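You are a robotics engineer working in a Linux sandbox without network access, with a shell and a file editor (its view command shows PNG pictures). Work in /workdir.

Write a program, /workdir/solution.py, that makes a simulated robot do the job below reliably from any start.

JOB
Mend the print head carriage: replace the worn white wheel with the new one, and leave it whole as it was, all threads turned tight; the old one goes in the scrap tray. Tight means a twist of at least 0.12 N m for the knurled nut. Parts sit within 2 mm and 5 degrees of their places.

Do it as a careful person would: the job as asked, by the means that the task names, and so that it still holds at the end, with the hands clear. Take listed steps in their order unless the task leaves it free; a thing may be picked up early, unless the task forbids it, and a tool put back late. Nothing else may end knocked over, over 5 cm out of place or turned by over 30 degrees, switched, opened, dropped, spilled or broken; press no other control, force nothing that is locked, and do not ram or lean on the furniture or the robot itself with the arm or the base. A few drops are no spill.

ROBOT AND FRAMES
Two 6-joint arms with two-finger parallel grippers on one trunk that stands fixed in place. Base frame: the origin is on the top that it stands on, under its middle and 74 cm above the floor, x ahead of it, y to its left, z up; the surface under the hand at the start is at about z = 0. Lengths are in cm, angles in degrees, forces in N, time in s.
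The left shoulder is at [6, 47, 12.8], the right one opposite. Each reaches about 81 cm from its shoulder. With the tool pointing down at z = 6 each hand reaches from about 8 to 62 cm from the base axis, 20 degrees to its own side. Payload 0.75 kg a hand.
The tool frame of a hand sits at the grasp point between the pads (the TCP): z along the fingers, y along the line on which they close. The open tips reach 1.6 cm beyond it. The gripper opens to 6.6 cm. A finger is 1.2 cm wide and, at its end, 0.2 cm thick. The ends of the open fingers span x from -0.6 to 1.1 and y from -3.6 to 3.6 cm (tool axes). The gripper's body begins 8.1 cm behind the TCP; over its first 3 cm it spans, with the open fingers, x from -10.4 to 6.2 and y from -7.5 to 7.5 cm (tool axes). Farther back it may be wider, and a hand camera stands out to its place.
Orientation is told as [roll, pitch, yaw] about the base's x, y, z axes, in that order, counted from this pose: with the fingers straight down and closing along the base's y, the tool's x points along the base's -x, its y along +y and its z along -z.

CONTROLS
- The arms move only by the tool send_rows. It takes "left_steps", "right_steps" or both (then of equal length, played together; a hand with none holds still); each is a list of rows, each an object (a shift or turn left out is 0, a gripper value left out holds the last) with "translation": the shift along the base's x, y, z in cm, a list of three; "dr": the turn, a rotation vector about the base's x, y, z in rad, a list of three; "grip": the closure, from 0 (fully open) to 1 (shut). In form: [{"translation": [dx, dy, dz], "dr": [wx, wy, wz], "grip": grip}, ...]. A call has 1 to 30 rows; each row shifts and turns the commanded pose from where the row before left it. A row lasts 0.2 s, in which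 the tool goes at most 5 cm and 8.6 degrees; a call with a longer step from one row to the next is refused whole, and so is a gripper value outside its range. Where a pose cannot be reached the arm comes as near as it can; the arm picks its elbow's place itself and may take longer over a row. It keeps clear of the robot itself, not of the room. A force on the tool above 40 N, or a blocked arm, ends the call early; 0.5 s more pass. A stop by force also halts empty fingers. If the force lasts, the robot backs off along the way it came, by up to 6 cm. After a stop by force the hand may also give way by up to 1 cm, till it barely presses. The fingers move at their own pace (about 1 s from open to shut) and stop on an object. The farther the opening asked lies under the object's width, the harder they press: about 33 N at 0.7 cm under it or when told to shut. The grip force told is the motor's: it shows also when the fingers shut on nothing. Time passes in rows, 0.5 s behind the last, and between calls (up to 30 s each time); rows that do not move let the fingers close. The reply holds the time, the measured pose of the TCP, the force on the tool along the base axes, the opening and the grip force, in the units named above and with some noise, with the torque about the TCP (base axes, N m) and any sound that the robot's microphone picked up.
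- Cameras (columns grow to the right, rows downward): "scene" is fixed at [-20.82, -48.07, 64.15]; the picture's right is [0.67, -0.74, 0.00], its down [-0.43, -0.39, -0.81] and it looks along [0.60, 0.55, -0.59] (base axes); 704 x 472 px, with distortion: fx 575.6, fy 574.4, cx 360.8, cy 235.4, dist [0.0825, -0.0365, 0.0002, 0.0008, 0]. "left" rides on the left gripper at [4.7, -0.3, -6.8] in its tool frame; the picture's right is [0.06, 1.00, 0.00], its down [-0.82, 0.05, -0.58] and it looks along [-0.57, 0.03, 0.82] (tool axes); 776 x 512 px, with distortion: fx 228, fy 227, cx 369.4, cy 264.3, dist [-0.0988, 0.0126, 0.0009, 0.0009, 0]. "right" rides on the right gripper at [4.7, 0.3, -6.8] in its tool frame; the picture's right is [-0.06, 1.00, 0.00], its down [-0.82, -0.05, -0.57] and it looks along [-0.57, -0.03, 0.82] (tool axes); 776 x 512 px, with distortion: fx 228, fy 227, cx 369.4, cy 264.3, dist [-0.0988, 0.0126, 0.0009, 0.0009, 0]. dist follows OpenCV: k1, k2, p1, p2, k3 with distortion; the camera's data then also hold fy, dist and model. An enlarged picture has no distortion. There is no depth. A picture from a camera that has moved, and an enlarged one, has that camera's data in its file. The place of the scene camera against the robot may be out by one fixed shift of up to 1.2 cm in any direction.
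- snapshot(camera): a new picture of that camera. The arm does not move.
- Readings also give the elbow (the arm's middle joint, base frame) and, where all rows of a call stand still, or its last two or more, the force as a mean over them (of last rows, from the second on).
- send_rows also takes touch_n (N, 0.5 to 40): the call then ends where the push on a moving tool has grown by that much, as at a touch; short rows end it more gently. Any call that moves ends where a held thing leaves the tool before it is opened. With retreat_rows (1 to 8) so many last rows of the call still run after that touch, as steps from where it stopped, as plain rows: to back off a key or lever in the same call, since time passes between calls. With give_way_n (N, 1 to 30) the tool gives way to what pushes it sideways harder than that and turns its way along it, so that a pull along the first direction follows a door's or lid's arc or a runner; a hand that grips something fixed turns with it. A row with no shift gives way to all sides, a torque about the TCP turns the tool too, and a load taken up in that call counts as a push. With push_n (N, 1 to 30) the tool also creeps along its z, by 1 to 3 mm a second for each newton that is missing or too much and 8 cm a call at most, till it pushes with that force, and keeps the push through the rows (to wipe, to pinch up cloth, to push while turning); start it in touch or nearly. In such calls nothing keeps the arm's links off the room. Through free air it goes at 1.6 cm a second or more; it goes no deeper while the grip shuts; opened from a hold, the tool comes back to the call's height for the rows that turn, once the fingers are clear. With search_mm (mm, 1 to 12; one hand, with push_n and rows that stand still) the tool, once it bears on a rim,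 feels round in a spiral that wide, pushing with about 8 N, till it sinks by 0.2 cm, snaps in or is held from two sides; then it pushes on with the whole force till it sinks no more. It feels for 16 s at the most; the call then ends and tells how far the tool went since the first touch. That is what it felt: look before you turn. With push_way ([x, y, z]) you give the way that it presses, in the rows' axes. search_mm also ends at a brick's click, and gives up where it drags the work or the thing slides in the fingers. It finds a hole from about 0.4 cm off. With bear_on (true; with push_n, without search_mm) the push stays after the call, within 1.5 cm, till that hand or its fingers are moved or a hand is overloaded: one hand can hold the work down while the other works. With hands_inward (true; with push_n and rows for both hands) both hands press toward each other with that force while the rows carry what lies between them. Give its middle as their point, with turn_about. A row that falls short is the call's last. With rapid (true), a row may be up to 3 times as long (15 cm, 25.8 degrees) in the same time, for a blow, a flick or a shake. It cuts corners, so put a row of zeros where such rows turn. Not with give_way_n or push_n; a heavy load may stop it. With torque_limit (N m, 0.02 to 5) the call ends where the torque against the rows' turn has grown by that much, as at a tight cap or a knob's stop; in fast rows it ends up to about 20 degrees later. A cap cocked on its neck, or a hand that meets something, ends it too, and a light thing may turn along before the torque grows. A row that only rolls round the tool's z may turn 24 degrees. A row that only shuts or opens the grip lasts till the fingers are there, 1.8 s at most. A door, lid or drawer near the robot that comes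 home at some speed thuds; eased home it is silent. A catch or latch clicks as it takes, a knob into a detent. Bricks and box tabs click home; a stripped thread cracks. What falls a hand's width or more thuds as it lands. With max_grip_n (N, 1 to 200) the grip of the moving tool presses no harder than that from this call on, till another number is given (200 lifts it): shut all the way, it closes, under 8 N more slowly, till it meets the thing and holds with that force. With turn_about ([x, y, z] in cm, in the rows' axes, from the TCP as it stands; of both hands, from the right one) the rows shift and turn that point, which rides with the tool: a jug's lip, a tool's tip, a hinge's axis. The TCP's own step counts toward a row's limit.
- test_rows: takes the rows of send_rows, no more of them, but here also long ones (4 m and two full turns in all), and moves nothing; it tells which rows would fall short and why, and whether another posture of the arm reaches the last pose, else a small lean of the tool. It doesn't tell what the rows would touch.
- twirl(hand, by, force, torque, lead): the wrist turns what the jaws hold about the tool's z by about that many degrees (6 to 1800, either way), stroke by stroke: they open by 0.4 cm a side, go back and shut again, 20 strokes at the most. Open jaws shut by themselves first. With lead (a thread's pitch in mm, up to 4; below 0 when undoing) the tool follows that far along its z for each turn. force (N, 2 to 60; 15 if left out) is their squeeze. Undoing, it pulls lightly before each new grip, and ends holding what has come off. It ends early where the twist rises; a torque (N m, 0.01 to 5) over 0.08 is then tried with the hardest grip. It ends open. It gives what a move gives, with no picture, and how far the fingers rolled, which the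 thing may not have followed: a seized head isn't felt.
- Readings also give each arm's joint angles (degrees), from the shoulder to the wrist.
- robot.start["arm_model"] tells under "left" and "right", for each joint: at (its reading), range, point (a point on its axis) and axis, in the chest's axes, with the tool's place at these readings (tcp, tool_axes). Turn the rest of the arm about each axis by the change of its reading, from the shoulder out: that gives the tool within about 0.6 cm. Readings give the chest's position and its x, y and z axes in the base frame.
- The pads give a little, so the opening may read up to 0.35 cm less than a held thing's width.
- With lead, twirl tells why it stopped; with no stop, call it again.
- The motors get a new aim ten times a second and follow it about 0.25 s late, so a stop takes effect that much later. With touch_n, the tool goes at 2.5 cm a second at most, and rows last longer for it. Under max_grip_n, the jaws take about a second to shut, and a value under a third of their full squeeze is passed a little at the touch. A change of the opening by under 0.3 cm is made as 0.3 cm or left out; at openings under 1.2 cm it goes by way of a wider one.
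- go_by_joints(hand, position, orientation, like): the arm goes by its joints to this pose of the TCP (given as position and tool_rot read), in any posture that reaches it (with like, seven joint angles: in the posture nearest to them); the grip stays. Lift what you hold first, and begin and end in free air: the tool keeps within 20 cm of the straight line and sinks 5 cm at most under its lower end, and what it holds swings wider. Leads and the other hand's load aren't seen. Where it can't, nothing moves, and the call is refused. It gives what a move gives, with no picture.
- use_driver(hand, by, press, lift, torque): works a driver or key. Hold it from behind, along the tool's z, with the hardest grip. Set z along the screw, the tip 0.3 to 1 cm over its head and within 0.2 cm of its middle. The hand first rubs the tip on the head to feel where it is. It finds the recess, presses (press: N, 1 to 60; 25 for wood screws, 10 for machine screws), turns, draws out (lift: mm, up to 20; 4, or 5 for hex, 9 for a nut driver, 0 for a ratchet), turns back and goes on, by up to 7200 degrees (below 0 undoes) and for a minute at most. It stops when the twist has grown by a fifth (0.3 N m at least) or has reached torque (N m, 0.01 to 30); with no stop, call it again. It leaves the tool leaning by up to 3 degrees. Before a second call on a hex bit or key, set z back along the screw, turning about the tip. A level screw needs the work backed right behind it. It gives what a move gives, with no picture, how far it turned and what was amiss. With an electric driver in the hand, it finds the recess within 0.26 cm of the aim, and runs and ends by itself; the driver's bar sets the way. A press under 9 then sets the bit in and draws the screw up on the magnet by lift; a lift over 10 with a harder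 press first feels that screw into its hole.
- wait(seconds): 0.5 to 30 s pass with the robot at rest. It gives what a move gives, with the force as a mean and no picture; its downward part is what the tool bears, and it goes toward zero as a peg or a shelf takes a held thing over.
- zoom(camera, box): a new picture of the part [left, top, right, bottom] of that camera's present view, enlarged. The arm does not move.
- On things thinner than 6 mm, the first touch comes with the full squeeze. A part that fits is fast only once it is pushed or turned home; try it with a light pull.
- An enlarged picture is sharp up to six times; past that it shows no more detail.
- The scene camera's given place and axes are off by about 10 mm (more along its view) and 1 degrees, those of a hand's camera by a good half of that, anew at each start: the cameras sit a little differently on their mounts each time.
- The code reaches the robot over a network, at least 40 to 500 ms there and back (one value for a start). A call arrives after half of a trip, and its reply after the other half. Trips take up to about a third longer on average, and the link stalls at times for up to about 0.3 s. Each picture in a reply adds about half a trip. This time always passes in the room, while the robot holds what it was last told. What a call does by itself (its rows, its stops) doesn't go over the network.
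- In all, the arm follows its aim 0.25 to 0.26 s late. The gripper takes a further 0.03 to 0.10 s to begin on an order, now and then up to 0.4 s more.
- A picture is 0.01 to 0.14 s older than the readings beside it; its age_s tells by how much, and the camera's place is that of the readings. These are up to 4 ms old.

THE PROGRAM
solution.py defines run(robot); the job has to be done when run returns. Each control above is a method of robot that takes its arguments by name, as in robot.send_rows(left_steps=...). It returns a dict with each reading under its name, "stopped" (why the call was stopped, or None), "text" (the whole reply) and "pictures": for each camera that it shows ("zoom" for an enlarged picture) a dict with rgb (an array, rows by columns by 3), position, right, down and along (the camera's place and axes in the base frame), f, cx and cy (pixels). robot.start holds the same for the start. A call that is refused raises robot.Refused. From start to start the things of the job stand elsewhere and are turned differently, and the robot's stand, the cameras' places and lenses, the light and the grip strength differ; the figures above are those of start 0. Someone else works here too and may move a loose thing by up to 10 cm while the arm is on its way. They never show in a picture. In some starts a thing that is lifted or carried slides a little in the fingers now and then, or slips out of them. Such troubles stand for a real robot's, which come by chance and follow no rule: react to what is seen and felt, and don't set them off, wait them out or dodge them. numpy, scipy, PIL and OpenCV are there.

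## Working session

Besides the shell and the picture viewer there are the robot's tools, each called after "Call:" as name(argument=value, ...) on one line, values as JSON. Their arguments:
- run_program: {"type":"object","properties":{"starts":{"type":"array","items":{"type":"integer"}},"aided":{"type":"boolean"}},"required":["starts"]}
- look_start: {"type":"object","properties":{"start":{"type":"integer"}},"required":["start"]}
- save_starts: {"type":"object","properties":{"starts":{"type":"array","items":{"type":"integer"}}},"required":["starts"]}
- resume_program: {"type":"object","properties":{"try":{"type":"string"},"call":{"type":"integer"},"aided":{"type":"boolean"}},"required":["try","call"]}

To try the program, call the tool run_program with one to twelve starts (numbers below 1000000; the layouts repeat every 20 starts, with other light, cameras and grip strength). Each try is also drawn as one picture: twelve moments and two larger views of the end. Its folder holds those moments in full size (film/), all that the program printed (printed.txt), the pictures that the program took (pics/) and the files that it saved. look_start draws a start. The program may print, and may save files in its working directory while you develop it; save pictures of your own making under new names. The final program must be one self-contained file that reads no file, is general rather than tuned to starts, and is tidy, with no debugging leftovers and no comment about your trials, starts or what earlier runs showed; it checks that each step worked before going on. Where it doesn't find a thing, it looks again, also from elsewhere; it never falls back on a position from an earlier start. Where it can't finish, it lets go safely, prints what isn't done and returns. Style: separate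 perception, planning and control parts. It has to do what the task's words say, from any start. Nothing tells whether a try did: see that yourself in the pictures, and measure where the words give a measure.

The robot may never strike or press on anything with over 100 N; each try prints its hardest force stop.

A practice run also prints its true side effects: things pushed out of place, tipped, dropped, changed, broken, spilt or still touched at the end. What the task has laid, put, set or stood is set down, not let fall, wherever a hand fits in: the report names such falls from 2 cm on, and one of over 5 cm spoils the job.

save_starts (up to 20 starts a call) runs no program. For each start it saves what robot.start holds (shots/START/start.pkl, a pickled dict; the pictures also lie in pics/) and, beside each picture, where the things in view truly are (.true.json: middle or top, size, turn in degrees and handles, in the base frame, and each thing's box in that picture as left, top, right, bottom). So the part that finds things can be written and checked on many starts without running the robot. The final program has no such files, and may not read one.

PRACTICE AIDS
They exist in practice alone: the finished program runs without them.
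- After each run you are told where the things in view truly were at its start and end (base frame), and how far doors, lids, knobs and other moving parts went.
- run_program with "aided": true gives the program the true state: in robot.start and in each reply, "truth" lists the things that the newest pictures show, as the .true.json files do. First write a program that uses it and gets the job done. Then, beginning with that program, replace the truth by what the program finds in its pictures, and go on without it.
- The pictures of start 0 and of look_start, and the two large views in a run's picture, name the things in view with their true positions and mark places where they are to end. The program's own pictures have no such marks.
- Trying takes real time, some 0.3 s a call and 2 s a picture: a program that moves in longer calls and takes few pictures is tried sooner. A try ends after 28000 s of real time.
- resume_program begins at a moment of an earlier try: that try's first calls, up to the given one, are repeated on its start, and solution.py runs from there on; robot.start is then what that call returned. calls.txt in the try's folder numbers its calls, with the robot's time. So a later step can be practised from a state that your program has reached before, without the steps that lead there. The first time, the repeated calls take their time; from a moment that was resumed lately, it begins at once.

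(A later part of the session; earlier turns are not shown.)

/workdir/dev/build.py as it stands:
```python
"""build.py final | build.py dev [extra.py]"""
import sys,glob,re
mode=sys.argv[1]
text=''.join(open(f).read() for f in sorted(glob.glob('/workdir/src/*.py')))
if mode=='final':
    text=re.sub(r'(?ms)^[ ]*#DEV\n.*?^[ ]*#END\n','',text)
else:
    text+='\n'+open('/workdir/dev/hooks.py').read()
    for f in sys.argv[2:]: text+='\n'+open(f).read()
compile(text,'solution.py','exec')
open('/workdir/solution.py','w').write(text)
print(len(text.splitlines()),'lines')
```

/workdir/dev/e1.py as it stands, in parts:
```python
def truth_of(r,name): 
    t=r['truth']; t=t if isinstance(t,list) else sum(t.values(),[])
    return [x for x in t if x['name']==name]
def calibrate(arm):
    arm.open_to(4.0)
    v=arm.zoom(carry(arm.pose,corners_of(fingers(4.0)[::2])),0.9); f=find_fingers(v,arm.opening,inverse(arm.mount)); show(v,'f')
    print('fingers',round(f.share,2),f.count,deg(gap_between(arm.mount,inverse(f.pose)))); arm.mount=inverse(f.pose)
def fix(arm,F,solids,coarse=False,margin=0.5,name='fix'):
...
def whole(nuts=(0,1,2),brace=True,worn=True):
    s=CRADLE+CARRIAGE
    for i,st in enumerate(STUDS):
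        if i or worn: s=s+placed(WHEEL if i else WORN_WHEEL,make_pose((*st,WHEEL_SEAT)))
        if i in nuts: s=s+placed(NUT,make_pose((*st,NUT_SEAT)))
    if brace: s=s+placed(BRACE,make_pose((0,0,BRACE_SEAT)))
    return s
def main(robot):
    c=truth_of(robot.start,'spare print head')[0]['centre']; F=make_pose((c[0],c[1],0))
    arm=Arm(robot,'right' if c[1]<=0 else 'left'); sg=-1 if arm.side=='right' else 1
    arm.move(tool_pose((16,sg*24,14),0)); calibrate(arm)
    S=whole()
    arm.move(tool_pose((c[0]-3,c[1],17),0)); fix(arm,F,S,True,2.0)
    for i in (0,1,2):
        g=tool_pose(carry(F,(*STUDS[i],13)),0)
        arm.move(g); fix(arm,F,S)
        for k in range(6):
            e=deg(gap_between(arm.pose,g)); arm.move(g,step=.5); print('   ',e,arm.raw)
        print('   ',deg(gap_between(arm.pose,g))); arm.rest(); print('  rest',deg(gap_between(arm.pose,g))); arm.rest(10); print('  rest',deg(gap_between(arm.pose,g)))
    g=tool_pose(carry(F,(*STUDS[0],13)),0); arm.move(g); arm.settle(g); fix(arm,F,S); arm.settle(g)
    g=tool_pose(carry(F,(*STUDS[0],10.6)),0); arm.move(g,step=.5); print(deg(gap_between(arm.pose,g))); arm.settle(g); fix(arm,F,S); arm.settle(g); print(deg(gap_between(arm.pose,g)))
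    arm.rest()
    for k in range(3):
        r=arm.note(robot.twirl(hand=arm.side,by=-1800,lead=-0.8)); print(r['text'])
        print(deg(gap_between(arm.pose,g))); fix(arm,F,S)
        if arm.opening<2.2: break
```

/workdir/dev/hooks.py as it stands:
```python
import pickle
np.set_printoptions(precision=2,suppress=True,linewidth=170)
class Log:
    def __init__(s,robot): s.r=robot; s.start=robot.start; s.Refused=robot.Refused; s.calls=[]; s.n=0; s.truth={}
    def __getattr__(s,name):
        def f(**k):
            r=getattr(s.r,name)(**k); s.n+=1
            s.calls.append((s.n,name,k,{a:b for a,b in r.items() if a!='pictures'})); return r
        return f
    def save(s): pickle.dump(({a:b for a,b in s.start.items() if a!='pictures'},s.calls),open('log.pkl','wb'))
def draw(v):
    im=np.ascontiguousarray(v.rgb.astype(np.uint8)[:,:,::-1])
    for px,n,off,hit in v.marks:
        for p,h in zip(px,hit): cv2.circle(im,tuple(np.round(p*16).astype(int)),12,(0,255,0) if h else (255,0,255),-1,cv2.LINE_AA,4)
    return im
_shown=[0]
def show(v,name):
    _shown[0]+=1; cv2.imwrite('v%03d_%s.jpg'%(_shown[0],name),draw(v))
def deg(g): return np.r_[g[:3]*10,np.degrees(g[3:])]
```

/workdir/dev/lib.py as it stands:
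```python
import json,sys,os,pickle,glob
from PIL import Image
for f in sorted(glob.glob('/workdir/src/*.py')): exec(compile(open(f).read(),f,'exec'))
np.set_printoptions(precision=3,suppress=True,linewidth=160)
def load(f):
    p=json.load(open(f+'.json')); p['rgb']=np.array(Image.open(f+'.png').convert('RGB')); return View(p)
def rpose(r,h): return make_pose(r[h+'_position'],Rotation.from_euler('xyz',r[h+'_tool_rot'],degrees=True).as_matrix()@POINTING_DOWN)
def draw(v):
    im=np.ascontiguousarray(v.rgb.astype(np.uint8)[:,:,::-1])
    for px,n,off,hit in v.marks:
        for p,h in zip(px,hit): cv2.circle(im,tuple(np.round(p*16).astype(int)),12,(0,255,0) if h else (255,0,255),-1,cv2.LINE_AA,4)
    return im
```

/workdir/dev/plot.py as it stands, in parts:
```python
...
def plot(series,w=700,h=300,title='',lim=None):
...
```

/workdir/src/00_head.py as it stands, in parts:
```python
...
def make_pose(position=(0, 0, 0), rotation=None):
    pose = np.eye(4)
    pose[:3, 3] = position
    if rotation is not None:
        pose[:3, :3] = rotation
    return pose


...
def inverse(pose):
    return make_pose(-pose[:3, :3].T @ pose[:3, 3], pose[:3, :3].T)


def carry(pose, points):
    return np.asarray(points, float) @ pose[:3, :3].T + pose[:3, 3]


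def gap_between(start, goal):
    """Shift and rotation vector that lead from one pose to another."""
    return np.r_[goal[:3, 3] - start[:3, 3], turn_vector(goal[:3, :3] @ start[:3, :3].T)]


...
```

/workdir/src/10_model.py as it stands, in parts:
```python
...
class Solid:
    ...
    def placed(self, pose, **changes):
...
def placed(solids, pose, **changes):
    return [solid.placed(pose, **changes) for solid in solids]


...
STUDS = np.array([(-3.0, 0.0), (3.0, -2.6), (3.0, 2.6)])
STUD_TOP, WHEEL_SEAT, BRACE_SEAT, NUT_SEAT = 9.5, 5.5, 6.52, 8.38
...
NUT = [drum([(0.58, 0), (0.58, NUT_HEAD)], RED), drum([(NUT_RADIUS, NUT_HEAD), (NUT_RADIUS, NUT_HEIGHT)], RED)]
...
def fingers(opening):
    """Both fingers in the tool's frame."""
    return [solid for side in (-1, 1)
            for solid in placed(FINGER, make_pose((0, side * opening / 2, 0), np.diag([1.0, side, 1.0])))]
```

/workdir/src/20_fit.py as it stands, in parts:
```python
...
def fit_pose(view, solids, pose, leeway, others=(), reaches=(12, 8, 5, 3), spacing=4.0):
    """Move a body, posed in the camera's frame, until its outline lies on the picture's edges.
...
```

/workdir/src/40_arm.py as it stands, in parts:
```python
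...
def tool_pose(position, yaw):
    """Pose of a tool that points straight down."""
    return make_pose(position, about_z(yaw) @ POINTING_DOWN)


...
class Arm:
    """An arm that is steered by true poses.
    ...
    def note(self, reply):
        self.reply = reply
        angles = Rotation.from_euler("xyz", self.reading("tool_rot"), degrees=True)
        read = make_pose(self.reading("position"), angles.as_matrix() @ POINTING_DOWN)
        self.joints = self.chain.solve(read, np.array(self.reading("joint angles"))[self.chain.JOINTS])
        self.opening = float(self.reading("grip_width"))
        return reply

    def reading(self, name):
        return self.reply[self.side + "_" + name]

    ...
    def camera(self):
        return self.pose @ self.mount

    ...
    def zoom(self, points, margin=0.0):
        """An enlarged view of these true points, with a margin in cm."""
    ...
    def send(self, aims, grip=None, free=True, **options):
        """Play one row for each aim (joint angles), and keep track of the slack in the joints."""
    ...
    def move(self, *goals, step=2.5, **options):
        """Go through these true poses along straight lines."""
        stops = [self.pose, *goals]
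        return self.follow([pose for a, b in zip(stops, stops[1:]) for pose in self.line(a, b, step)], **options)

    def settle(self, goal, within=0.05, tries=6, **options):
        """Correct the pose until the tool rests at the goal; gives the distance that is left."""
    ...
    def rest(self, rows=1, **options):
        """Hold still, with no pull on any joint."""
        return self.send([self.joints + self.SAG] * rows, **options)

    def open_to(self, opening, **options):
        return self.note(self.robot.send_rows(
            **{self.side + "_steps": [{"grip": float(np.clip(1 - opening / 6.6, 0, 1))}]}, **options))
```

View /workdir/view/m.png

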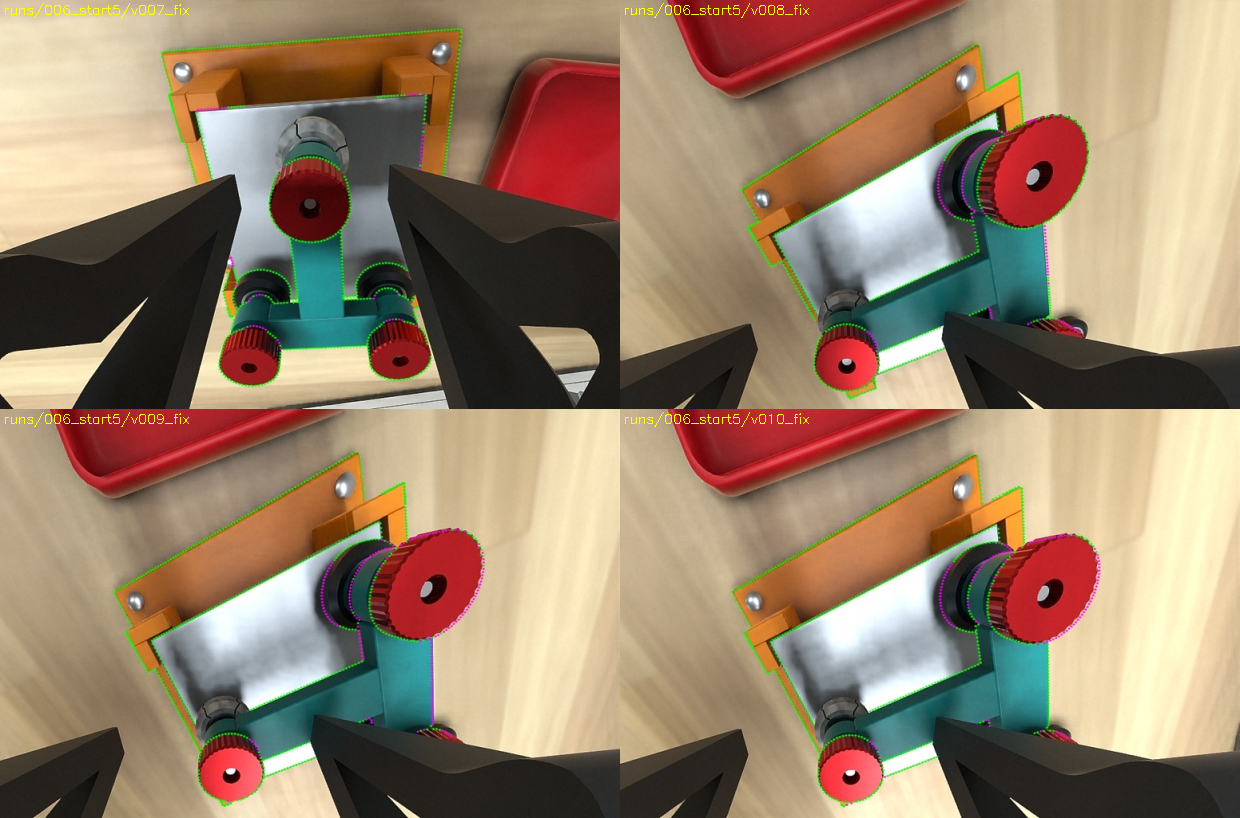

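```bash
cd /workdir && cat dev/plot.py; python3 - <<'E'
import pickle,numpy as np
np.set_printoptions(precision=2,suppress=True,linewidth=200)
rec=pickle.load(open('runs/005_start9/rec.pkl','rb'))
for j in range(5):
    R=[r for r in rec if r[0]==j]
    q=np.array([r[1] for r in R]); m=np.array([r[2] for r in R])
    print('joint',j); print(' cmd',q[:,j]-q[0,j]); print(' mea',m[:,j]-m[0,j]); print(' lag',q[:,j]-m[:,j])
print('others while 4 moves'); print((m-m[0]).T[:3])
E
```

```text
import cv2,numpy as np
COL=[(0,0,220),(0,160,0),(220,0,0),(0,160,200),(200,0,200),(160,160,0),(0,0,0),(128,128,128)]
def plot(series,w=700,h=300,title='',lim=None):
    im=np.full((h,w,3),255,np.uint8); a=np.concatenate([np.ravel(s) for s in series]); lo,hi=lim or (np.nanmin(a),np.nanmax(a)); hi+=1e-9
    step=10**np.floor(np.log10((hi-lo)/2)); step*=(1 if (hi-lo)/step<12 else 2)
    Y=lambda v:(h-10-(np.array(v)-lo)/(hi-lo)*(h-30))
    for t in np.arange(np.ceil(lo/step),hi/step)*step:
        cv2.line(im,(35,int(Y(t))),(w,int(Y(t))),(225,225,225)); cv2.putText(im,'%g'%round(t,4),(0,int(Y(t))+4),0,.35,(0,0,0))
    for s,c in zip(series,COL):
        P=np.c_[np.linspace(40,w-5,len(s)),Y(s)].astype(np.int32); cv2.polylines(im,[P],False,c,1,cv2.LINE_AA)
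        for p in P: cv2.circle(im,tuple(map(int,p)),2,c,-1)
    cv2.putText(im,title,(40,12),0,.45,(0,0,0)); return im
joint 0
 cmd [ 0.    0.07  0.14  0.21  0.28  0.35  0.42  0.49  0.56  0.49  0.42  0.35  0.28  0.21  0.14  0.07  0.   -0.07 -0.14 -0.21 -0.28 -0.35 -0.42 -0.49 -0.56 -0.63 -0.7  -0.63 -0.56 -0.49 -0.42 -0.35 -0.28
 -0.21 -0.14 -0.07]
 mea [ 0.   -0.02  0.21  0.22  0.27  0.4   0.4   0.45  0.55  0.58  0.56  0.56  0.57  0.56  0.59  0.55  0.55  0.54  0.54  0.53  0.22  0.21  0.19  0.02 -0.02 -0.05 -0.08 -0.09 -0.11 -0.09 -0.08 -0.1  -0.08
 -0.08 -0.07 -0.05]
 lag [ 0.28  0.37  0.21  0.27  0.28  0.23  0.3   0.31  0.29  0.19  0.14  0.07 -0.01 -0.08 -0.17 -0.21 -0.28 -0.33 -0.4  -0.46 -0.23 -0.28 -0.33 -0.23 -0.26 -0.3  -0.34 -0.26 -0.18 -0.12 -0.06  0.02  0.08
  0.15  0.21  0.26]
joint 1
 cmd [ 0.   0.2  0.4  0.6  0.8  1.   1.2  1.4  1.6  1.4  1.2  1.   0.8  0.6  0.4  0.2  0.  -0.2 -0.4 -0.6 -0.8 -1.  -1.2 -1.4 -1.6 -1.8 -2.  -1.8 -1.6 -1.4 -1.2 -1.  -0.8 -0.6 -0.4 -0.2]
 mea [ 0.   -0.01 -0.01  0.13  0.68  0.74  0.87  1.09  1.36  1.41  1.37  1.37  1.36  1.38  1.37  1.33  1.33  1.13  0.72  0.62  0.32  0.17  0.11 -0.16 -0.15 -0.59 -0.85 -0.85 -0.84 -0.86 -0.92 -0.86 -0.89
 -0.86 -0.86 -0.46]
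 lag [-0.22 -0.01  0.19  0.25 -0.1   0.04  0.12  0.09  0.02 -0.22 -0.39 -0.59 -0.78 -0.99 -1.19 -1.34 -1.54 -1.54 -1.34 -1.44 -1.34 -1.38 -1.53 -1.45 -1.67 -1.43 -1.37 -1.17 -0.98 -0.75 -0.5  -0.35 -0.13
  0.05  0.24  0.05]
joint 2
 cmd [ 0.    0.12  0.24  0.36  0.48  0.6   0.72  0.84  0.96  0.84  0.72  0.6   0.48  0.36  0.24  0.12  0.   -0.12 -0.24 -0.36 -0.48 -0.6  -0.72 -0.84 -0.96 -1.08 -1.2  -1.08 -0.96 -0.84 -0.72 -0.6  -0.48
 -0.36 -0.24 -0.12]
 mea [ 0.   -0.04  0.23  0.24  0.26  0.55  0.72  0.88  0.89  0.91  0.91  0.82  0.82  0.79  0.69  0.57  0.3   0.25  0.34  0.08  0.09  0.03 -0.18 -0.2  -0.37 -0.42 -0.53 -0.56 -0.61 -0.56 -0.61 -0.59 -0.57
 -0.37 -0.14 -0.16]
 lag [0.68 0.84 0.69 0.8  0.9  0.73 0.68 0.64 0.75 0.61 0.49 0.46 0.34 0.25 0.23 0.23 0.38 0.31 0.1  0.24 0.11 0.05 0.14 0.04 0.09 0.02 0.01 0.16 0.33 0.4  0.57 0.67 0.77 0.69 0.58 0.72]
joint 3
 cmd [ 0.   0.1  0.2  0.3  0.4  0.5  0.6  0.7  0.8  0.7  0.6  0.5  0.4  0.3  0.2  0.1 -0.  -0.1 -0.2 -0.3 -0.4 -0.5 -0.6 -0.7 -0.8 -0.9 -1.  -0.9 -0.8 -0.7 -0.6 -0.5 -0.4 -0.3 -0.2 -0.1]
 mea [ 0.    0.15  0.15  0.15  0.37  0.37  0.51  0.51  0.8   0.8   0.8   0.8   0.8   0.63  0.57  0.57  0.5  -0.08  0.07  0.07 -0.16 -0.24 -0.21 -0.43 -0.45 -0.45 -0.45 -0.45 -0.45 -0.44 -0.44 -0.44 -0.29
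 -0.29 -0.29 -0.21]
 lag [ 0.13  0.09  0.18  0.28  0.16  0.26  0.22  0.32  0.13  0.03 -0.07 -0.17 -0.27 -0.2  -0.24 -0.34 -0.37  0.11 -0.13 -0.23 -0.11 -0.13 -0.26 -0.13 -0.22 -0.32 -0.42 -0.32 -0.22 -0.13 -0.03  0.07  0.02
  0.12  0.22  0.24]
joint 4
 cmd [ 0.   0.1  0.2  0.3  0.4  0.5  0.6  0.7  0.8  0.7  0.6  0.5  0.4  0.3  0.2  0.1  0.  -0.1 -0.2 -0.3 -0.4 -0.5 -0.6 -0.7 -0.8 -0.9 -1.  -0.9 -0.8 -0.7 -0.6 -0.5 -0.4 -0.3 -0.2 -0.1]
 mea [ 0.   -0.01 -0.02 -0.03  0.09  0.18  0.17  0.27  0.36  0.36  0.62  0.64  0.74  0.52  0.53  0.41  0.28  0.13  0.16  0.17  0.11  0.19 -0.14 -0.53 -0.53 -0.99 -1.01 -1.02 -1.04 -1.05 -0.87 -0.9  -0.74
 -0.55 -0.47 -0.15]
 lag [-1.37 -1.26 -1.15 -1.04 -1.06 -1.05 -0.94 -0.94 -0.93 -1.03 -1.39 -1.51 -1.71 -1.59 -1.7  -1.68 -1.64 -1.59 -1.72 -1.84 -1.88 -2.06 -1.82 -1.53 -1.63 -1.28 -1.36 -1.25 -1.13 -1.02 -1.1  -0.97 -1.03
 -1.11 -1.09 -1.31]
others while 4 moves
[[ 0.   -0.    0.    0.01 -0.01  0.02  0.02  0.03  0.01  0.01  0.06  0.06  0.09  0.07  0.07  0.09  0.1   0.08  0.08  0.08  0.06  0.07  0.07  0.06  0.06  0.08  0.08  0.08  0.08  0.08  0.05  0.06
   0.05  0.09  0.06  0.07]
 [ 0.   -0.02  0.   -0.02 -0.11 -0.08 -0.07 -0.09 -0.05 -0.05 -0.04 -0.04 -0.03 -0.07 -0.05 -0.06 -0.06 -0.04 -0.03 -0.01 -0.01 -0.01 -0.01 -0.03 -0.03 -0.06 -0.05 -0.07 -0.07 -0.09  0.   -0.02
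   0.02 -0.06 -0.03 -0.09]
 [ 0.    0.03  0.01  0.05  0.16  0.11  0.12  0.18  0.11  0.11  0.05  0.04  0.01  0.05  0.02  0.   -0.   -0.01 -0.05 -0.08 -0.11 -0.19 -0.13 -0.08 -0.08 -0.02 -0.    0.03  0.04  0.07 -0.05 -0.01
  -0.07  0.05  0.01  0.1 ]]
```

View /workdir/runs/006_start5/film.png

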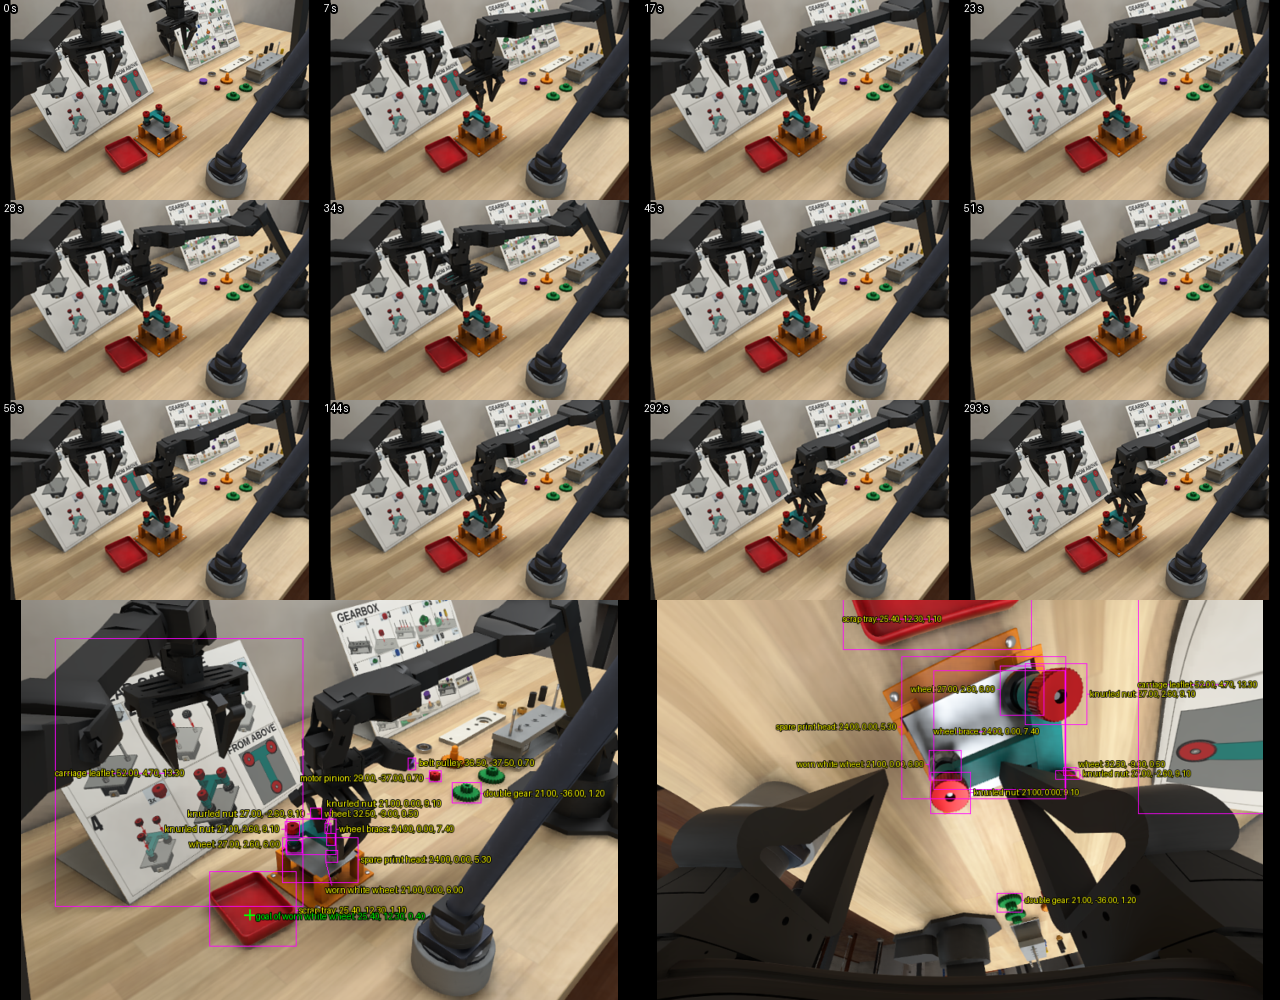

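```bash
cd /workdir && python3 - <<'E'
s=open('dev/e1.py').read()
open('dev/ebase.py','w').write(s[:s.index('def main')])
E
cat > dev/e2.py <<'E'
def nutfit(arm,F,i,z,S):
    v=arm.zoom(carry(F,[(*STUDS[i],9.3)]),2.2); oth=placed(fingers(arm.opening),inverse(arm.mount))+placed(S,inverse(arm.camera)@F)
    f=fit_pose(v,NUT,inverse(arm.camera)@F@make_pose((*STUDS[i],z)),(.1,.1,.3,.5,.5,.01),oth,reaches=(16,10,6,3)); show(v,'nut')
    p=(inverse(F)@arm.camera@f.pose)[:3,3]; print('nut',p,round(f.share,2)); return p[2]
def roll(arm,by,**o):
    n=int(np.ceil(abs(by)/23)); a=arm.joints+arm.SAG+arm.slack
    return arm.send([a+np.r_[0,0,0,0,0,by*(k+1)/n] for k in range(n)],**o)
def main(robot):
    c=truth_of(robot.start,'spare print head')[0]['centre']; F=make_pose((c[0],c[1],0))
    arm=Arm(robot,'right' if c[1]<=0 else 'left'); sg=-1 if arm.side=='right' else 1
    other=Arm(robot,'left' if sg<0 else 'right'); other.move(tool_pose((22,-sg*38,28),0))
    arm.move(tool_pose((16,sg*24,14),0)); calibrate(arm)
    S=whole()
    arm.move(tool_pose((c[0]-3,c[1],17),0)); fix(arm,F,S,True,2.0)
    g=tool_pose(carry(F,(*STUDS[0],15)),0); arm.move(g)
    rng=np.random.default_rng(0); a0=arm.joints+arm.SAG; a=a0+arm.slack; rec=[]; d=np.ones(6); 
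    for k in range(140):
        d*=np.where(rng.random(6)<.15,-1,1); d=np.where(np.abs(a-a0)>3*arm.DEAD_BAND,-np.sign(a-a0),d)
        step=d*arm.DEAD_BAND*rng.choice([.1,.25,.5,1],6)
        n=1 if k<70 else 4
        b=arm.joints+arm.SAG+arm.slack
        arm.send([b+step*(m+1)/n for m in range(n)],free=False); a=a+step; rec.append((a,arm.joints,np.array(arm.reading('joint angles'))[arm.chain.JOINTS]))
    pickle.dump(rec,open('rec.pkl','wb'))
    g=tool_pose(carry(F,(*STUDS[0],13)),0); arm.move(g); arm.settle(g); fix(arm,F,S); arm.settle(g)
    g=tool_pose(carry(F,(*STUDS[0],10.6)),0); arm.move(g,step=.5); arm.settle(g); fix(arm,F,S); arm.settle(g); print(deg(gap_between(arm.pose,g)))
    arm.rest(); S=whole((1,2)); z=nutfit(arm,F,0,NUT_SEAT,S); print('call',robot.n)
    if robot.start['right_position'][1]>-20:
      for k in range(2):
        r=arm.note(robot.twirl(hand=arm.side,by=-1800,lead=-0.8)); print([l for l in r['text'].split('\n') if not l.startswith(('left','chest'))])
        print(deg(gap_between(arm.pose,g))); fix(arm,F,S); z=nutfit(arm,F,0,z,S)
        if arm.opening<2.2: break
    else:
      for k in range(3):
        arm.open_to(3.2); roll(arm,165-arm.joints[5]); print(deg(gap_between(arm.pose,g))); r=arm.open_to(0,max_grip_n=20); print(' shut',arm.opening,arm.reading('grasp_force'),deg(gap_between(arm.pose,g)))
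        r=roll(arm,-330); print(' rolled',r['stopped'],arm.joints[5],arm.opening,deg(gap_between(arm.pose,g)),r['time'],truth_of(r,'knurled nut'))
        arm.open_to(3.2); fix(arm,F,S); z=nutfit(arm,F,0,z,S)
E
python3 dev/build.py dev dev/ebase.py dev/e2.py
```

```text
653 lines
```

Call:
run_program(starts=[5,0], aided=true)

```text
start 5: the program ran to its end; ended at 318 s after 174 calls; force stops 0; side effects: cr brace is still touched; picture: runs/007_start5/film.png
truly, at the start (base frame, cm): wheel middle [32.5, -9.0, 0.5], turned -155.0 degrees; wheel middle [27.0, 2.6, 6.0], turned -90.0 degrees; wheel middle [27.0, -2.6, 6.0], turned -90.0 degrees; wheel brace middle [24.0, 0.0, 7.4], turned -90.0 degrees; knurled nut middle [21.0, 0.0, 9.1], turned -90.0 degrees; knurled nut middle [27.0, 2.6, 9.1], turned -90.0 degrees; knurled nut middle [27.0, -2.6, 9.1], turned -90.0 degrees; worn white wheel middle [21.0, 0.0, 6.0], turned -90.0 degrees; scrap top [25.4, 12.3, 0.4], turned 172.0 degrees; scrap tray middle [25.4, 12.3, 1.1], turned 172.0 degrees; carriage leaflet middle [52.0, 4.7, 13.3], turned -81.0 degrees; spare print head middle [24.0, 0.0, 5.3], turned -90.0 degrees; motor pinion middle [29.0, -37.0, 0.7], turned -90.0 degrees; belt pulley middle [36.5, -37.5, 0.7], turned -90.0 degrees; double gear middle [21.0, -36.0, 1.2], turned -90.0 degrees; output gear middle [30.0, -45.0, 2.0], turned -90.0 degrees
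truly, at the end (base frame, cm): wheel middle [32.5, -9.0, 0.5], turned -155.0 degrees; wheel middle [27.0, 2.6, 6.0], turned -90.0 degrees; wheel middle [26.9, -2.6, 6.0], turned -90.0 degrees; wheel brace middle [23.9, 0.0, 7.4], turned -90.0 degrees; knurled nut middle [21.0, 0.0, 9.1], turned 55.0 degrees; knurled nut middle [27.0, 2.6, 9.1], turned -90.0 degrees; knurled nut middle [27.0, -2.6, 9.1], turned -90.0 degrees; worn white wheel middle [20.9, 0.0, 6.0], turned -90.0 degrees; scrap top [25.4, 12.3, 0.4], turned 172.0 degrees; spare print head middle [24.0, 0.0, 5.3], turned -90.0 degrees; scrap tray middle [25.4, 12.3, 1.1], turned 172.0 degrees; carriage leaflet middle [52.0, 4.7, 13.3], turned -81.0 degrees; double gear middle [21.0, -36.0, 1.2], turned -90.0 degrees; motor pinion middle [29.0, -37.0, 0.7], turned -90.0 degrees; belt pulley middle [36.5, -37.5, 0.7], turned -90.0 degrees
fingers 0.99 187 [-2.21  1.75 -9.39  0.18  0.07  0.15]
fix 0.93 592 [-1.02  7.11 -1.54 -0.13 -3.07  2.29] [0.36 0.24 0.25 0.1  0.14 0.11]
fix 0.93 631 [-0.69 -0.81 -0.15 -0.09  0.    0.08] [0.23 0.15 0.18 0.09 0.11 0.1 ]
fix 0.9 602 [-0.06  0.45 -0.25  0.1  -0.11 -0.1 ] [0.17 0.12 0.16 0.1  0.11 0.1 ]
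[-0.04 -0.13  0.17  0.21 -0.04 -0.06]
nut [-2.99  0.03  8.34] 0.62
call 168
['time: 255.3', 'right_position: [21.3, -0.46, 10.24]', 'right_tool_rot: [-2.5, -1.1, -117.8]', 'right_ft_force: [-0.4, 0.8, -0.6]', 'right_mean force: [0.49, 1.04, 0.41]', 'right_moment: [-0.12, 0.09, 0.05]', 'right_grip_width: 6.61', 'right_grasp_force: 0.1', 'right_joint angles: [70.8, 29.2, 0.0, 72.2, 2.6, 79.4, -171.9]', 'right_elbow: [12.49, -28.28, 36.1]', 'fingers rolled: -161.0', 'strokes: 4']
[ -1.25  -1.65   5.9   -0.3    0.26 114.92]
fix 0.82 593 [ 0.44 -0.23  0.02  0.05  0.12 -0.18] [0.16 0.15 0.19 0.1  0.14 0.1 ]
nut [-3.   -0.05  8.4 ] 0.52
['time: 317.5', 'right_position: [20.9, -0.27, 10.21]', 'right_tool_rot: [-1.9, -1.1, -113.7]', 'right_ft_force: [1.3, 1.6, 3.0]', 'right_mean force: [0.77, 0.71, 2.3]', 'right_moment: [-0.09, 0.03, 0.02]', 'right_grip_width: 6.57', 'right_grasp_force: 0.1', 'right_joint angles: [71.5, 29.5, 0.0, 71.7, 2.0, 79.7, -175.2]', 'right_elbow: [12.31, -28.1, 35.98]', 'fingers rolled: -2.0', 'strokes: 2']
[  2.45  -3.4    6.05  -0.56   0.99 110.9 ]
fix 0.78 569 [ 0.6   0.2  -0.21 -0.03  0.4   0.01] [0.19 0.16 0.2  0.1  0.15 0.1 ]
nut [-3.02 -0.01  8.4 ] 0.54

start 0: the program ran to its end; ended at 291 s after 190 calls; force stops 0; side effects: none; picture: runs/007_start0/film.png
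truly, at the start (base frame, cm): wheel middle [22.4, -24.5, 0.5], turned 137.0 degrees; wheel middle [27.0, -7.4, 6.0], turned -90.0 degrees; wheel middle [27.0, -12.6, 6.0], turned -90.0 degrees; wheel brace middle [24.0, -10.0, 7.4], turned -90.0 degrees; knurled nut middle [21.0, -10.0, 9.1], turned -90.0 degrees; knurled nut middle [27.0, -7.4, 9.1], turned -90.0 degrees; knurled nut middle [27.0, -12.6, 9.1], turned -90.0 degrees; worn white wheel middle [21.0, -10.0, 6.0], turned -90.0 degrees; scrap top [37.1, -7.6, 0.4], turned 36.0 degrees; motor pinion middle [29.0, -47.0, 0.7], turned -90.0 degrees; double gear middle [21.0, -46.0, 1.2], turned -90.0 degrees; spare print head middle [24.0, -10.0, 5.3], turned -90.0 degrees; belt pulley middle [36.5, -47.5, 0.7], turned -90.0 degrees; output gear middle [30.0, -55.0, 2.0], turned -90.0 degrees; scrap tray middle [37.1, -7.6, 1.1], turned 36.0 degrees; double gear middle [21.0, -55.0, 1.2], turned -90.0 degrees
truly, at the end (base frame, cm): wheel middle [22.4, -24.5, 0.5], turned 137.0 degrees; wheel middle [26.9, -7.3, 6.0], turned -90.0 degrees; wheel middle [26.9, -12.5, 6.0], turned -90.0 degrees; wheel brace middle [23.9, -9.9, 7.4], turned -90.0 degrees; knurled nut middle [21.0, -10.0, 9.3], turned 95.0 degrees; knurled nut middle [27.0, -7.4, 9.1], turned -90.0 degrees; knurled nut middle [27.0, -12.6, 9.1], turned -90.0 degrees; worn white wheel middle [21.0, -9.9, 6.0], turned -90.0 degrees; scrap top [37.1, -7.6, 0.4], turned 36.0 degrees; spare print head middle [24.0, -10.0, 5.3], turned -90.0 degrees; scrap tray middle [37.1, -7.6, 1.1], turned 36.0 degrees; carriage leaflet middle [56.8, 0.9, 13.3], turned -92.0 degrees; double gear middle [21.0, -46.0, 1.2], turned -90.0 degrees; belt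 pulley middle [36.5, -47.5, 0.7], turned -90.0 degrees
fingers 0.99 206 [-2.03 -3.22 -2.83 -0.26  0.39  0.39]
fix 0.87 554 [ 6.03 -2.98  0.14 -2.32 -1.09 -0.61] [0.37 0.21 0.27 0.1  0.14 0.12]
fix 0.88 625 [-0.33 -0.84  0.69  0.08  0.08  0.12] [0.22 0.15 0.19 0.09 0.11 0.1 ]
fix 0.88 607 [-0.14 -0.28 -0.84 -0.05  0.08  0.04] [0.17 0.12 0.16 0.1  0.11 0.1 ]
[ 0.28 -0.15 -0.19  0.01 -0.14 -0.26]
nut [-2.95  0.06  8.35] 0.63
call 169
[ 1.26  1.75 -0.95  0.75  0.14 96.91]
 shut 1.99 17.0 [ 0.45  1.45 -1.26  0.73  0.31 97.61]
 rolled None -164.871542970417 1.96 [  1.02   0.93  -2.56   0.79   0.56 127.93] 259.9 [{'name': 'knurled nut', 'centre': [21.1, -9.9, 9.1], 'size': [2.1, 2.1, 1.4], 'yaw': 155.0, 'tilt': 0, 'foot_top_z': [8.4, 9.8]}, {'name': 'knurled nut', 'centre': [27.1, -7.3, 9.1], 'size': [2.1, 2.1, 1.4], 'yaw': -90.0, 'tilt': 0, 'foot_top_z': [8.4, 9.8]}, {'name': 'knurled nut', 'centre': [27.1, -12.5, 9.1], 'size': [2.1, 2.1, 1.4], 'yaw': -90.0, 'tilt': 0, 'foot_top_z': [8.4, 9.8]}]
fix 0.79 624 [-0.44 -0.63  0.01 -0.13 -0.76  0.03] [0.15 0.17 0.2  0.1  0.15 0.11]
nut [-2.98 -0.03  8.4 ] 0.52
[ 1.01  0.92 -2.95  0.65  0.33 96.98]
 shut 1.96 18.1 [ 0.31  1.11 -2.96  0.54  0.42 97.68]
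 rolled None -164.47185894272366 1.96 [  0.38   0.79  -3.49   0.17   0.78 128.19] 273.9 [{'name': 'knurled nut', 'centre': [21.0, -10.0, 9.2], 'size': [2.1, 2.1, 1.4], 'yaw': 125.0, 'tilt': 0, 'foot_top_z': [8.5, 9.9]}, {'name': 'knurled nut', 'centre': [27.0, -7.3, 9.1], 'size': [2.1, 2.1, 1.4], 'yaw': -90.0, 'tilt': 0, 'foot_top_z': [8.4, 9.8]}, {'name': 'knurled nut', 'centre': [27.0, -12.5, 9.1], 'size': [2.1, 2.1, 1.4], 'yaw': -90.0, 'tilt': 0, 'foot_top_z': [8.4, 9.8]}]
fix 0.78 604 [-0.2   0.08 -0.22 -0.08 -0.35  0.05] [0.15 0.17 0.2  0.1  0.15 0.11]
nut [-2.99 -0.02  8.51] 0.55
[ 0.71 -0.53 -2.95  0.18  0.18 97.07]
 shut 1.96 19.3 [ 0.11 -0.33 -2.96  0.08  0.27 97.67]
 rolled None -164.4458069693479 1.96 [  0.1   -0.34  -3.16  -0.07   0.33 128.37] 288.0 [{'name': 'knurled nut', 'centre': [21.0, -10.0, 9.3], 'size': [2.1, 2.1, 1.4], 'yaw': 95.0, 'tilt': 0, 'foot_top_z': [8.6, 10.0]}, {'name': 'knurled nut', 'centre': [27.0, -7.4, 9.1], 'size': [2.1, 2.1, 1.4], 'yaw': -90.0, 'tilt': 0, 'foot_top_z': [8.4, 9.8]}, {'name': 'knurled nut', 'centre': [27.0, -12.6, 9.1], 'size': [2.1, 2.1, 1.4], 'yaw': -90.0, 'tilt': 0, 'foot_top_z': [8.4, 9.8]}]
fix 0.8 582 [ 0.69 -0.03  0.41 -0.16  0.09  0.14] [0.16 0.17 0.22 0.1  0.16 0.12]
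nut [-3.01 -0.02  8.58] 0.51
```

```bash
cd /workdir && python3 - <<'E'
import pickle,numpy as np,cv2,sys
sys.path.insert(0,'dev'); from plot import plot
np.set_printoptions(precision=2,suppress=True,linewidth=200)
cols=[]
for s in (5,0):
    rec=pickle.load(open(f'runs/007_start{s}/rec.pkl','rb'))
    a=np.array([r[0] for r in rec]); m=np.array([r[1] for r in rec])
    cols.append(np.vstack([plot([a[:,j]-a[:,j].mean(),m[:,j]-m[:,j].mean()],800,230,f's{s} j{j}') for j in range(5)]))
    L=a-m; D=np.diff(m,axis=0); A=np.diff(a,axis=0)
    for j in range(6):
        up=(D[:,j]>.1)&(A[:,j]>0); dn=(D[:,j]<-.1)&(A[:,j]<0)
        print(s,j,'up %.2f(%.2f) dn %.2f(%.2f)'%(L[1:][up,j].mean(),L[1:][up,j].std(),L[1:][dn,j].mean(),L[1:][dn,j].std()), 'half %.2f'%((L[1:][up,j].mean()-L[1:][dn,j].mean())/2))
cv2.imwrite('view/m.png',np.hstack(cols))
E
```

```text
5 0 up 0.39(0.15) dn -0.16(0.09) half 0.27
5 1 up -0.15(0.23) dn -1.62(0.19) half 0.73
5 2 up -0.93(0.20) dn -1.26(0.20) half 0.17
5 3 up 0.04(0.10) dn -0.04(0.12) half 0.04
5 4 up 0.46(0.21) dn 0.62(0.21) half -0.08
5 5 up -0.08(0.07) dn -0.28(0.15) half 0.10
0 0 up 0.17(0.09) dn -0.37(0.07) half 0.27
0 1 up -0.80(0.14) dn -2.00(0.19) half 0.60
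0 2 up 0.37(0.10) dn -0.21(0.17) half 0.29
0 3 up -0.09(0.13) dn -0.15(0.11) half 0.03
0 4 up -0.35(0.19) dn -0.19(0.11) half -0.08
0 5 up 0.42(0.16) dn 0.38(0.13) half 0.02
```

View /workdir/view/m.png

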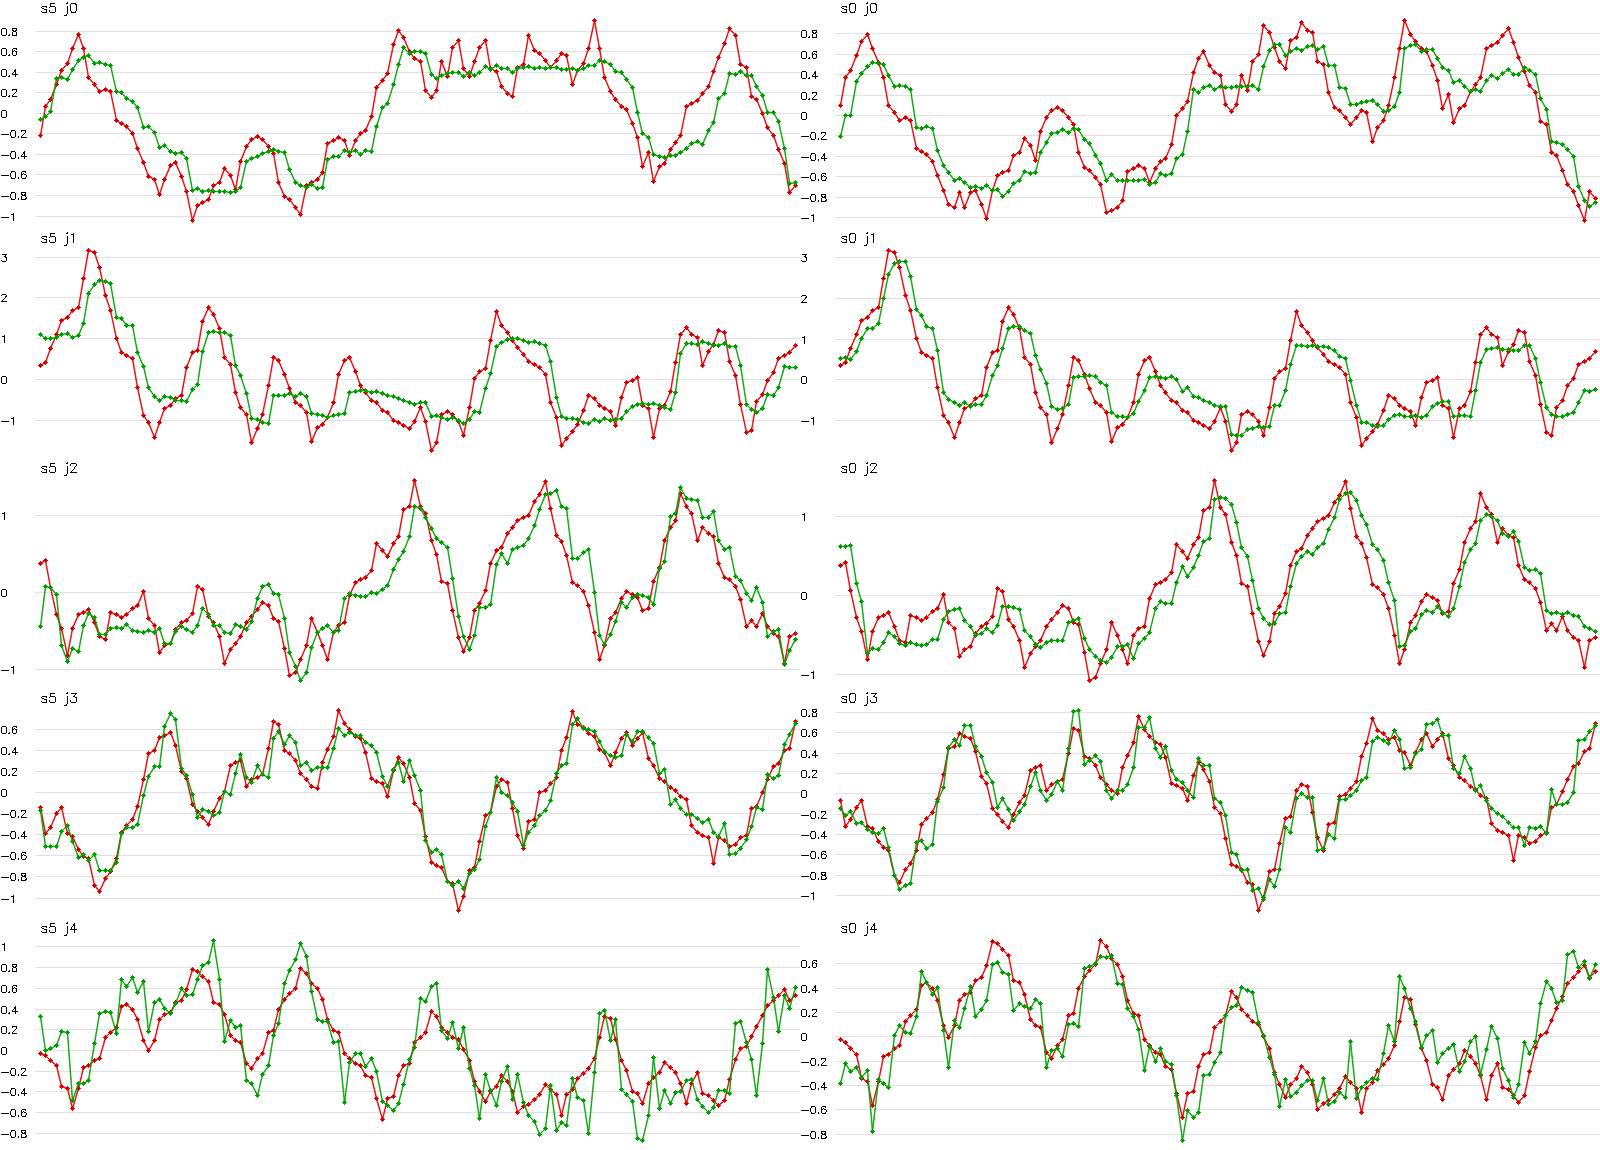

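```bash
cd /workdir && python3 - <<'E'
exec(open('dev/lib.py').read())
for s in (5,0):
    rec=pickle.load(open(f'runs/007_start{s}/rec.pkl','rb'))
    a=np.array([r[0] for r in rec]); m=np.array([r[1] for r in rec]); raw=np.array([r[2] for r in rec])
    print('model-vs-raw sd',(m-raw).std(0))
    L=(a-m); L-=L.mean(0); A=np.diff(a,axis=0); Lr=a-raw; Lr-=Lr.mean(0); print(L.std(0),Lr.std(0))
    for j in (2,3,4,5):
        X=np.c_[np.delete(L[1:],j,1),A,L[:-1,j],np.ones(len(A))]; c,*_=np.linalg.lstsq(X,L[1:,j],rcond=None)
        print(j,c[:5],c[5:11],c[11],'sd',L[:,j].std().round(3),(L[1:,j]-X@c).std().round(3), 'halves',L[:70,j].std().round(3),L[70:,j].std().round(3))
    print(raw[:30,4]); print((a[:30,4]-a[0,4]+raw[0,4]).round(1))
E
```

```text
model-vs-raw sd [0.035 0.049 0.063 0.042 0.061 0.041]
[0.238 0.572 0.294 0.134 0.241 0.163] [0.244 0.571 0.293 0.135 0.235 0.161]
2 [ 0.026  0.015 -0.128 -0.399  0.15 ] [-0.091 -0.007  0.7    0.064  0.088  0.098] 0.5684628990308345 sd 0.294 0.107 halves 0.273 0.287
3 [-0.023 -0.003 -0.022  0.024 -0.083] [-0.036 -0.004  0.044  0.48  -0.054  0.079] 0.4052301115042621 sd 0.134 0.093 halves 0.145 0.122
4 [ 0.086 -0.012 -0.401  0.119  0.274] [ 0.013  0.157  0.491 -0.14   0.294 -0.049] 0.24283626842103284 sd 0.241 0.179 halves 0.226 0.238
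5 [-0.024  0.001 -0.005 -0.07   0.049] [-0.013 -0.028 -0.051  0.053  0.001  0.918] 0.7521562377356016 sd 0.163 0.068 halves 0.15 0.161
[87.8 87.5 87.5 87.5 87.6 87.6 87.1 87.2 87.3 87.2 87.6 87.8 87.9 88.  87.7 88.2 88.2 88.2 88.1 88.2 87.8 88.  88.1 87.9 87.8 88.1 88.2 88.1 88.1 88.2]
[87.8 87.8 87.7 87.7 87.5 87.5 87.3 87.5 87.7 87.7 87.7 87.8 88.  88.  88.  88.2 88.3 88.2 88.1 87.9 87.8 87.9 88.1 88.2 88.2 88.3 88.3 88.4 88.6 88.6]
model-vs-raw sd [0.04  0.037 0.047 0.046 0.05  0.051]
[0.237 0.514 0.286 0.141 0.175 0.164] [0.238 0.514 0.287 0.143 0.174 0.161]
2 [ 0.098 -0.017  0.187 -0.165  0.071] [-0.085 -0.013  0.698 -0.224  0.02  -0.035] 0.658499797833375 sd 0.286 0.085 halves 0.283 0.266
3 [-0.157 -0.028  0.036 -0.049 -0.33 ] [ 0.208  0.001 -0.02   0.381 -0.201  0.282] 0.2023154954442689 sd 0.141 0.096 halves 0.138 0.143
4 [ 0.047 -0.101 -0.054 -0.119 -0.112] [-0.028  0.164  0.193  0.064  0.163  0.081] 0.4498039073271822 sd 0.175 0.133 halves 0.135 0.164
5 [-0.017  0.002  0.03  -0.397 -0.018] [-0.107 -0.014 -0.038  0.072 -0.049  0.689] 0.505505082665085 sd 0.164 0.09 halves 0.14 0.185
[75.4 75.5 75.5 75.5 75.4 75.4 74.9 75.3 75.3 75.4 75.8 75.8 75.7 75.8 75.9 76.2 76.1 76.1 76.2 75.7 75.5 75.9 75.9 75.9 76.2 75.9 76.  76.1 76.3 76.3]
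[75.4 75.4 75.3 75.3 75.1 75.1 74.9 75.1 75.3 75.3 75.3 75.4 75.6 75.6 75.6 75.9 75.9 75.8 75.7 75.5 75.4 75.5 75.7 75.8 75.8 75.9 75.9 76.  76.2 76.2]
```

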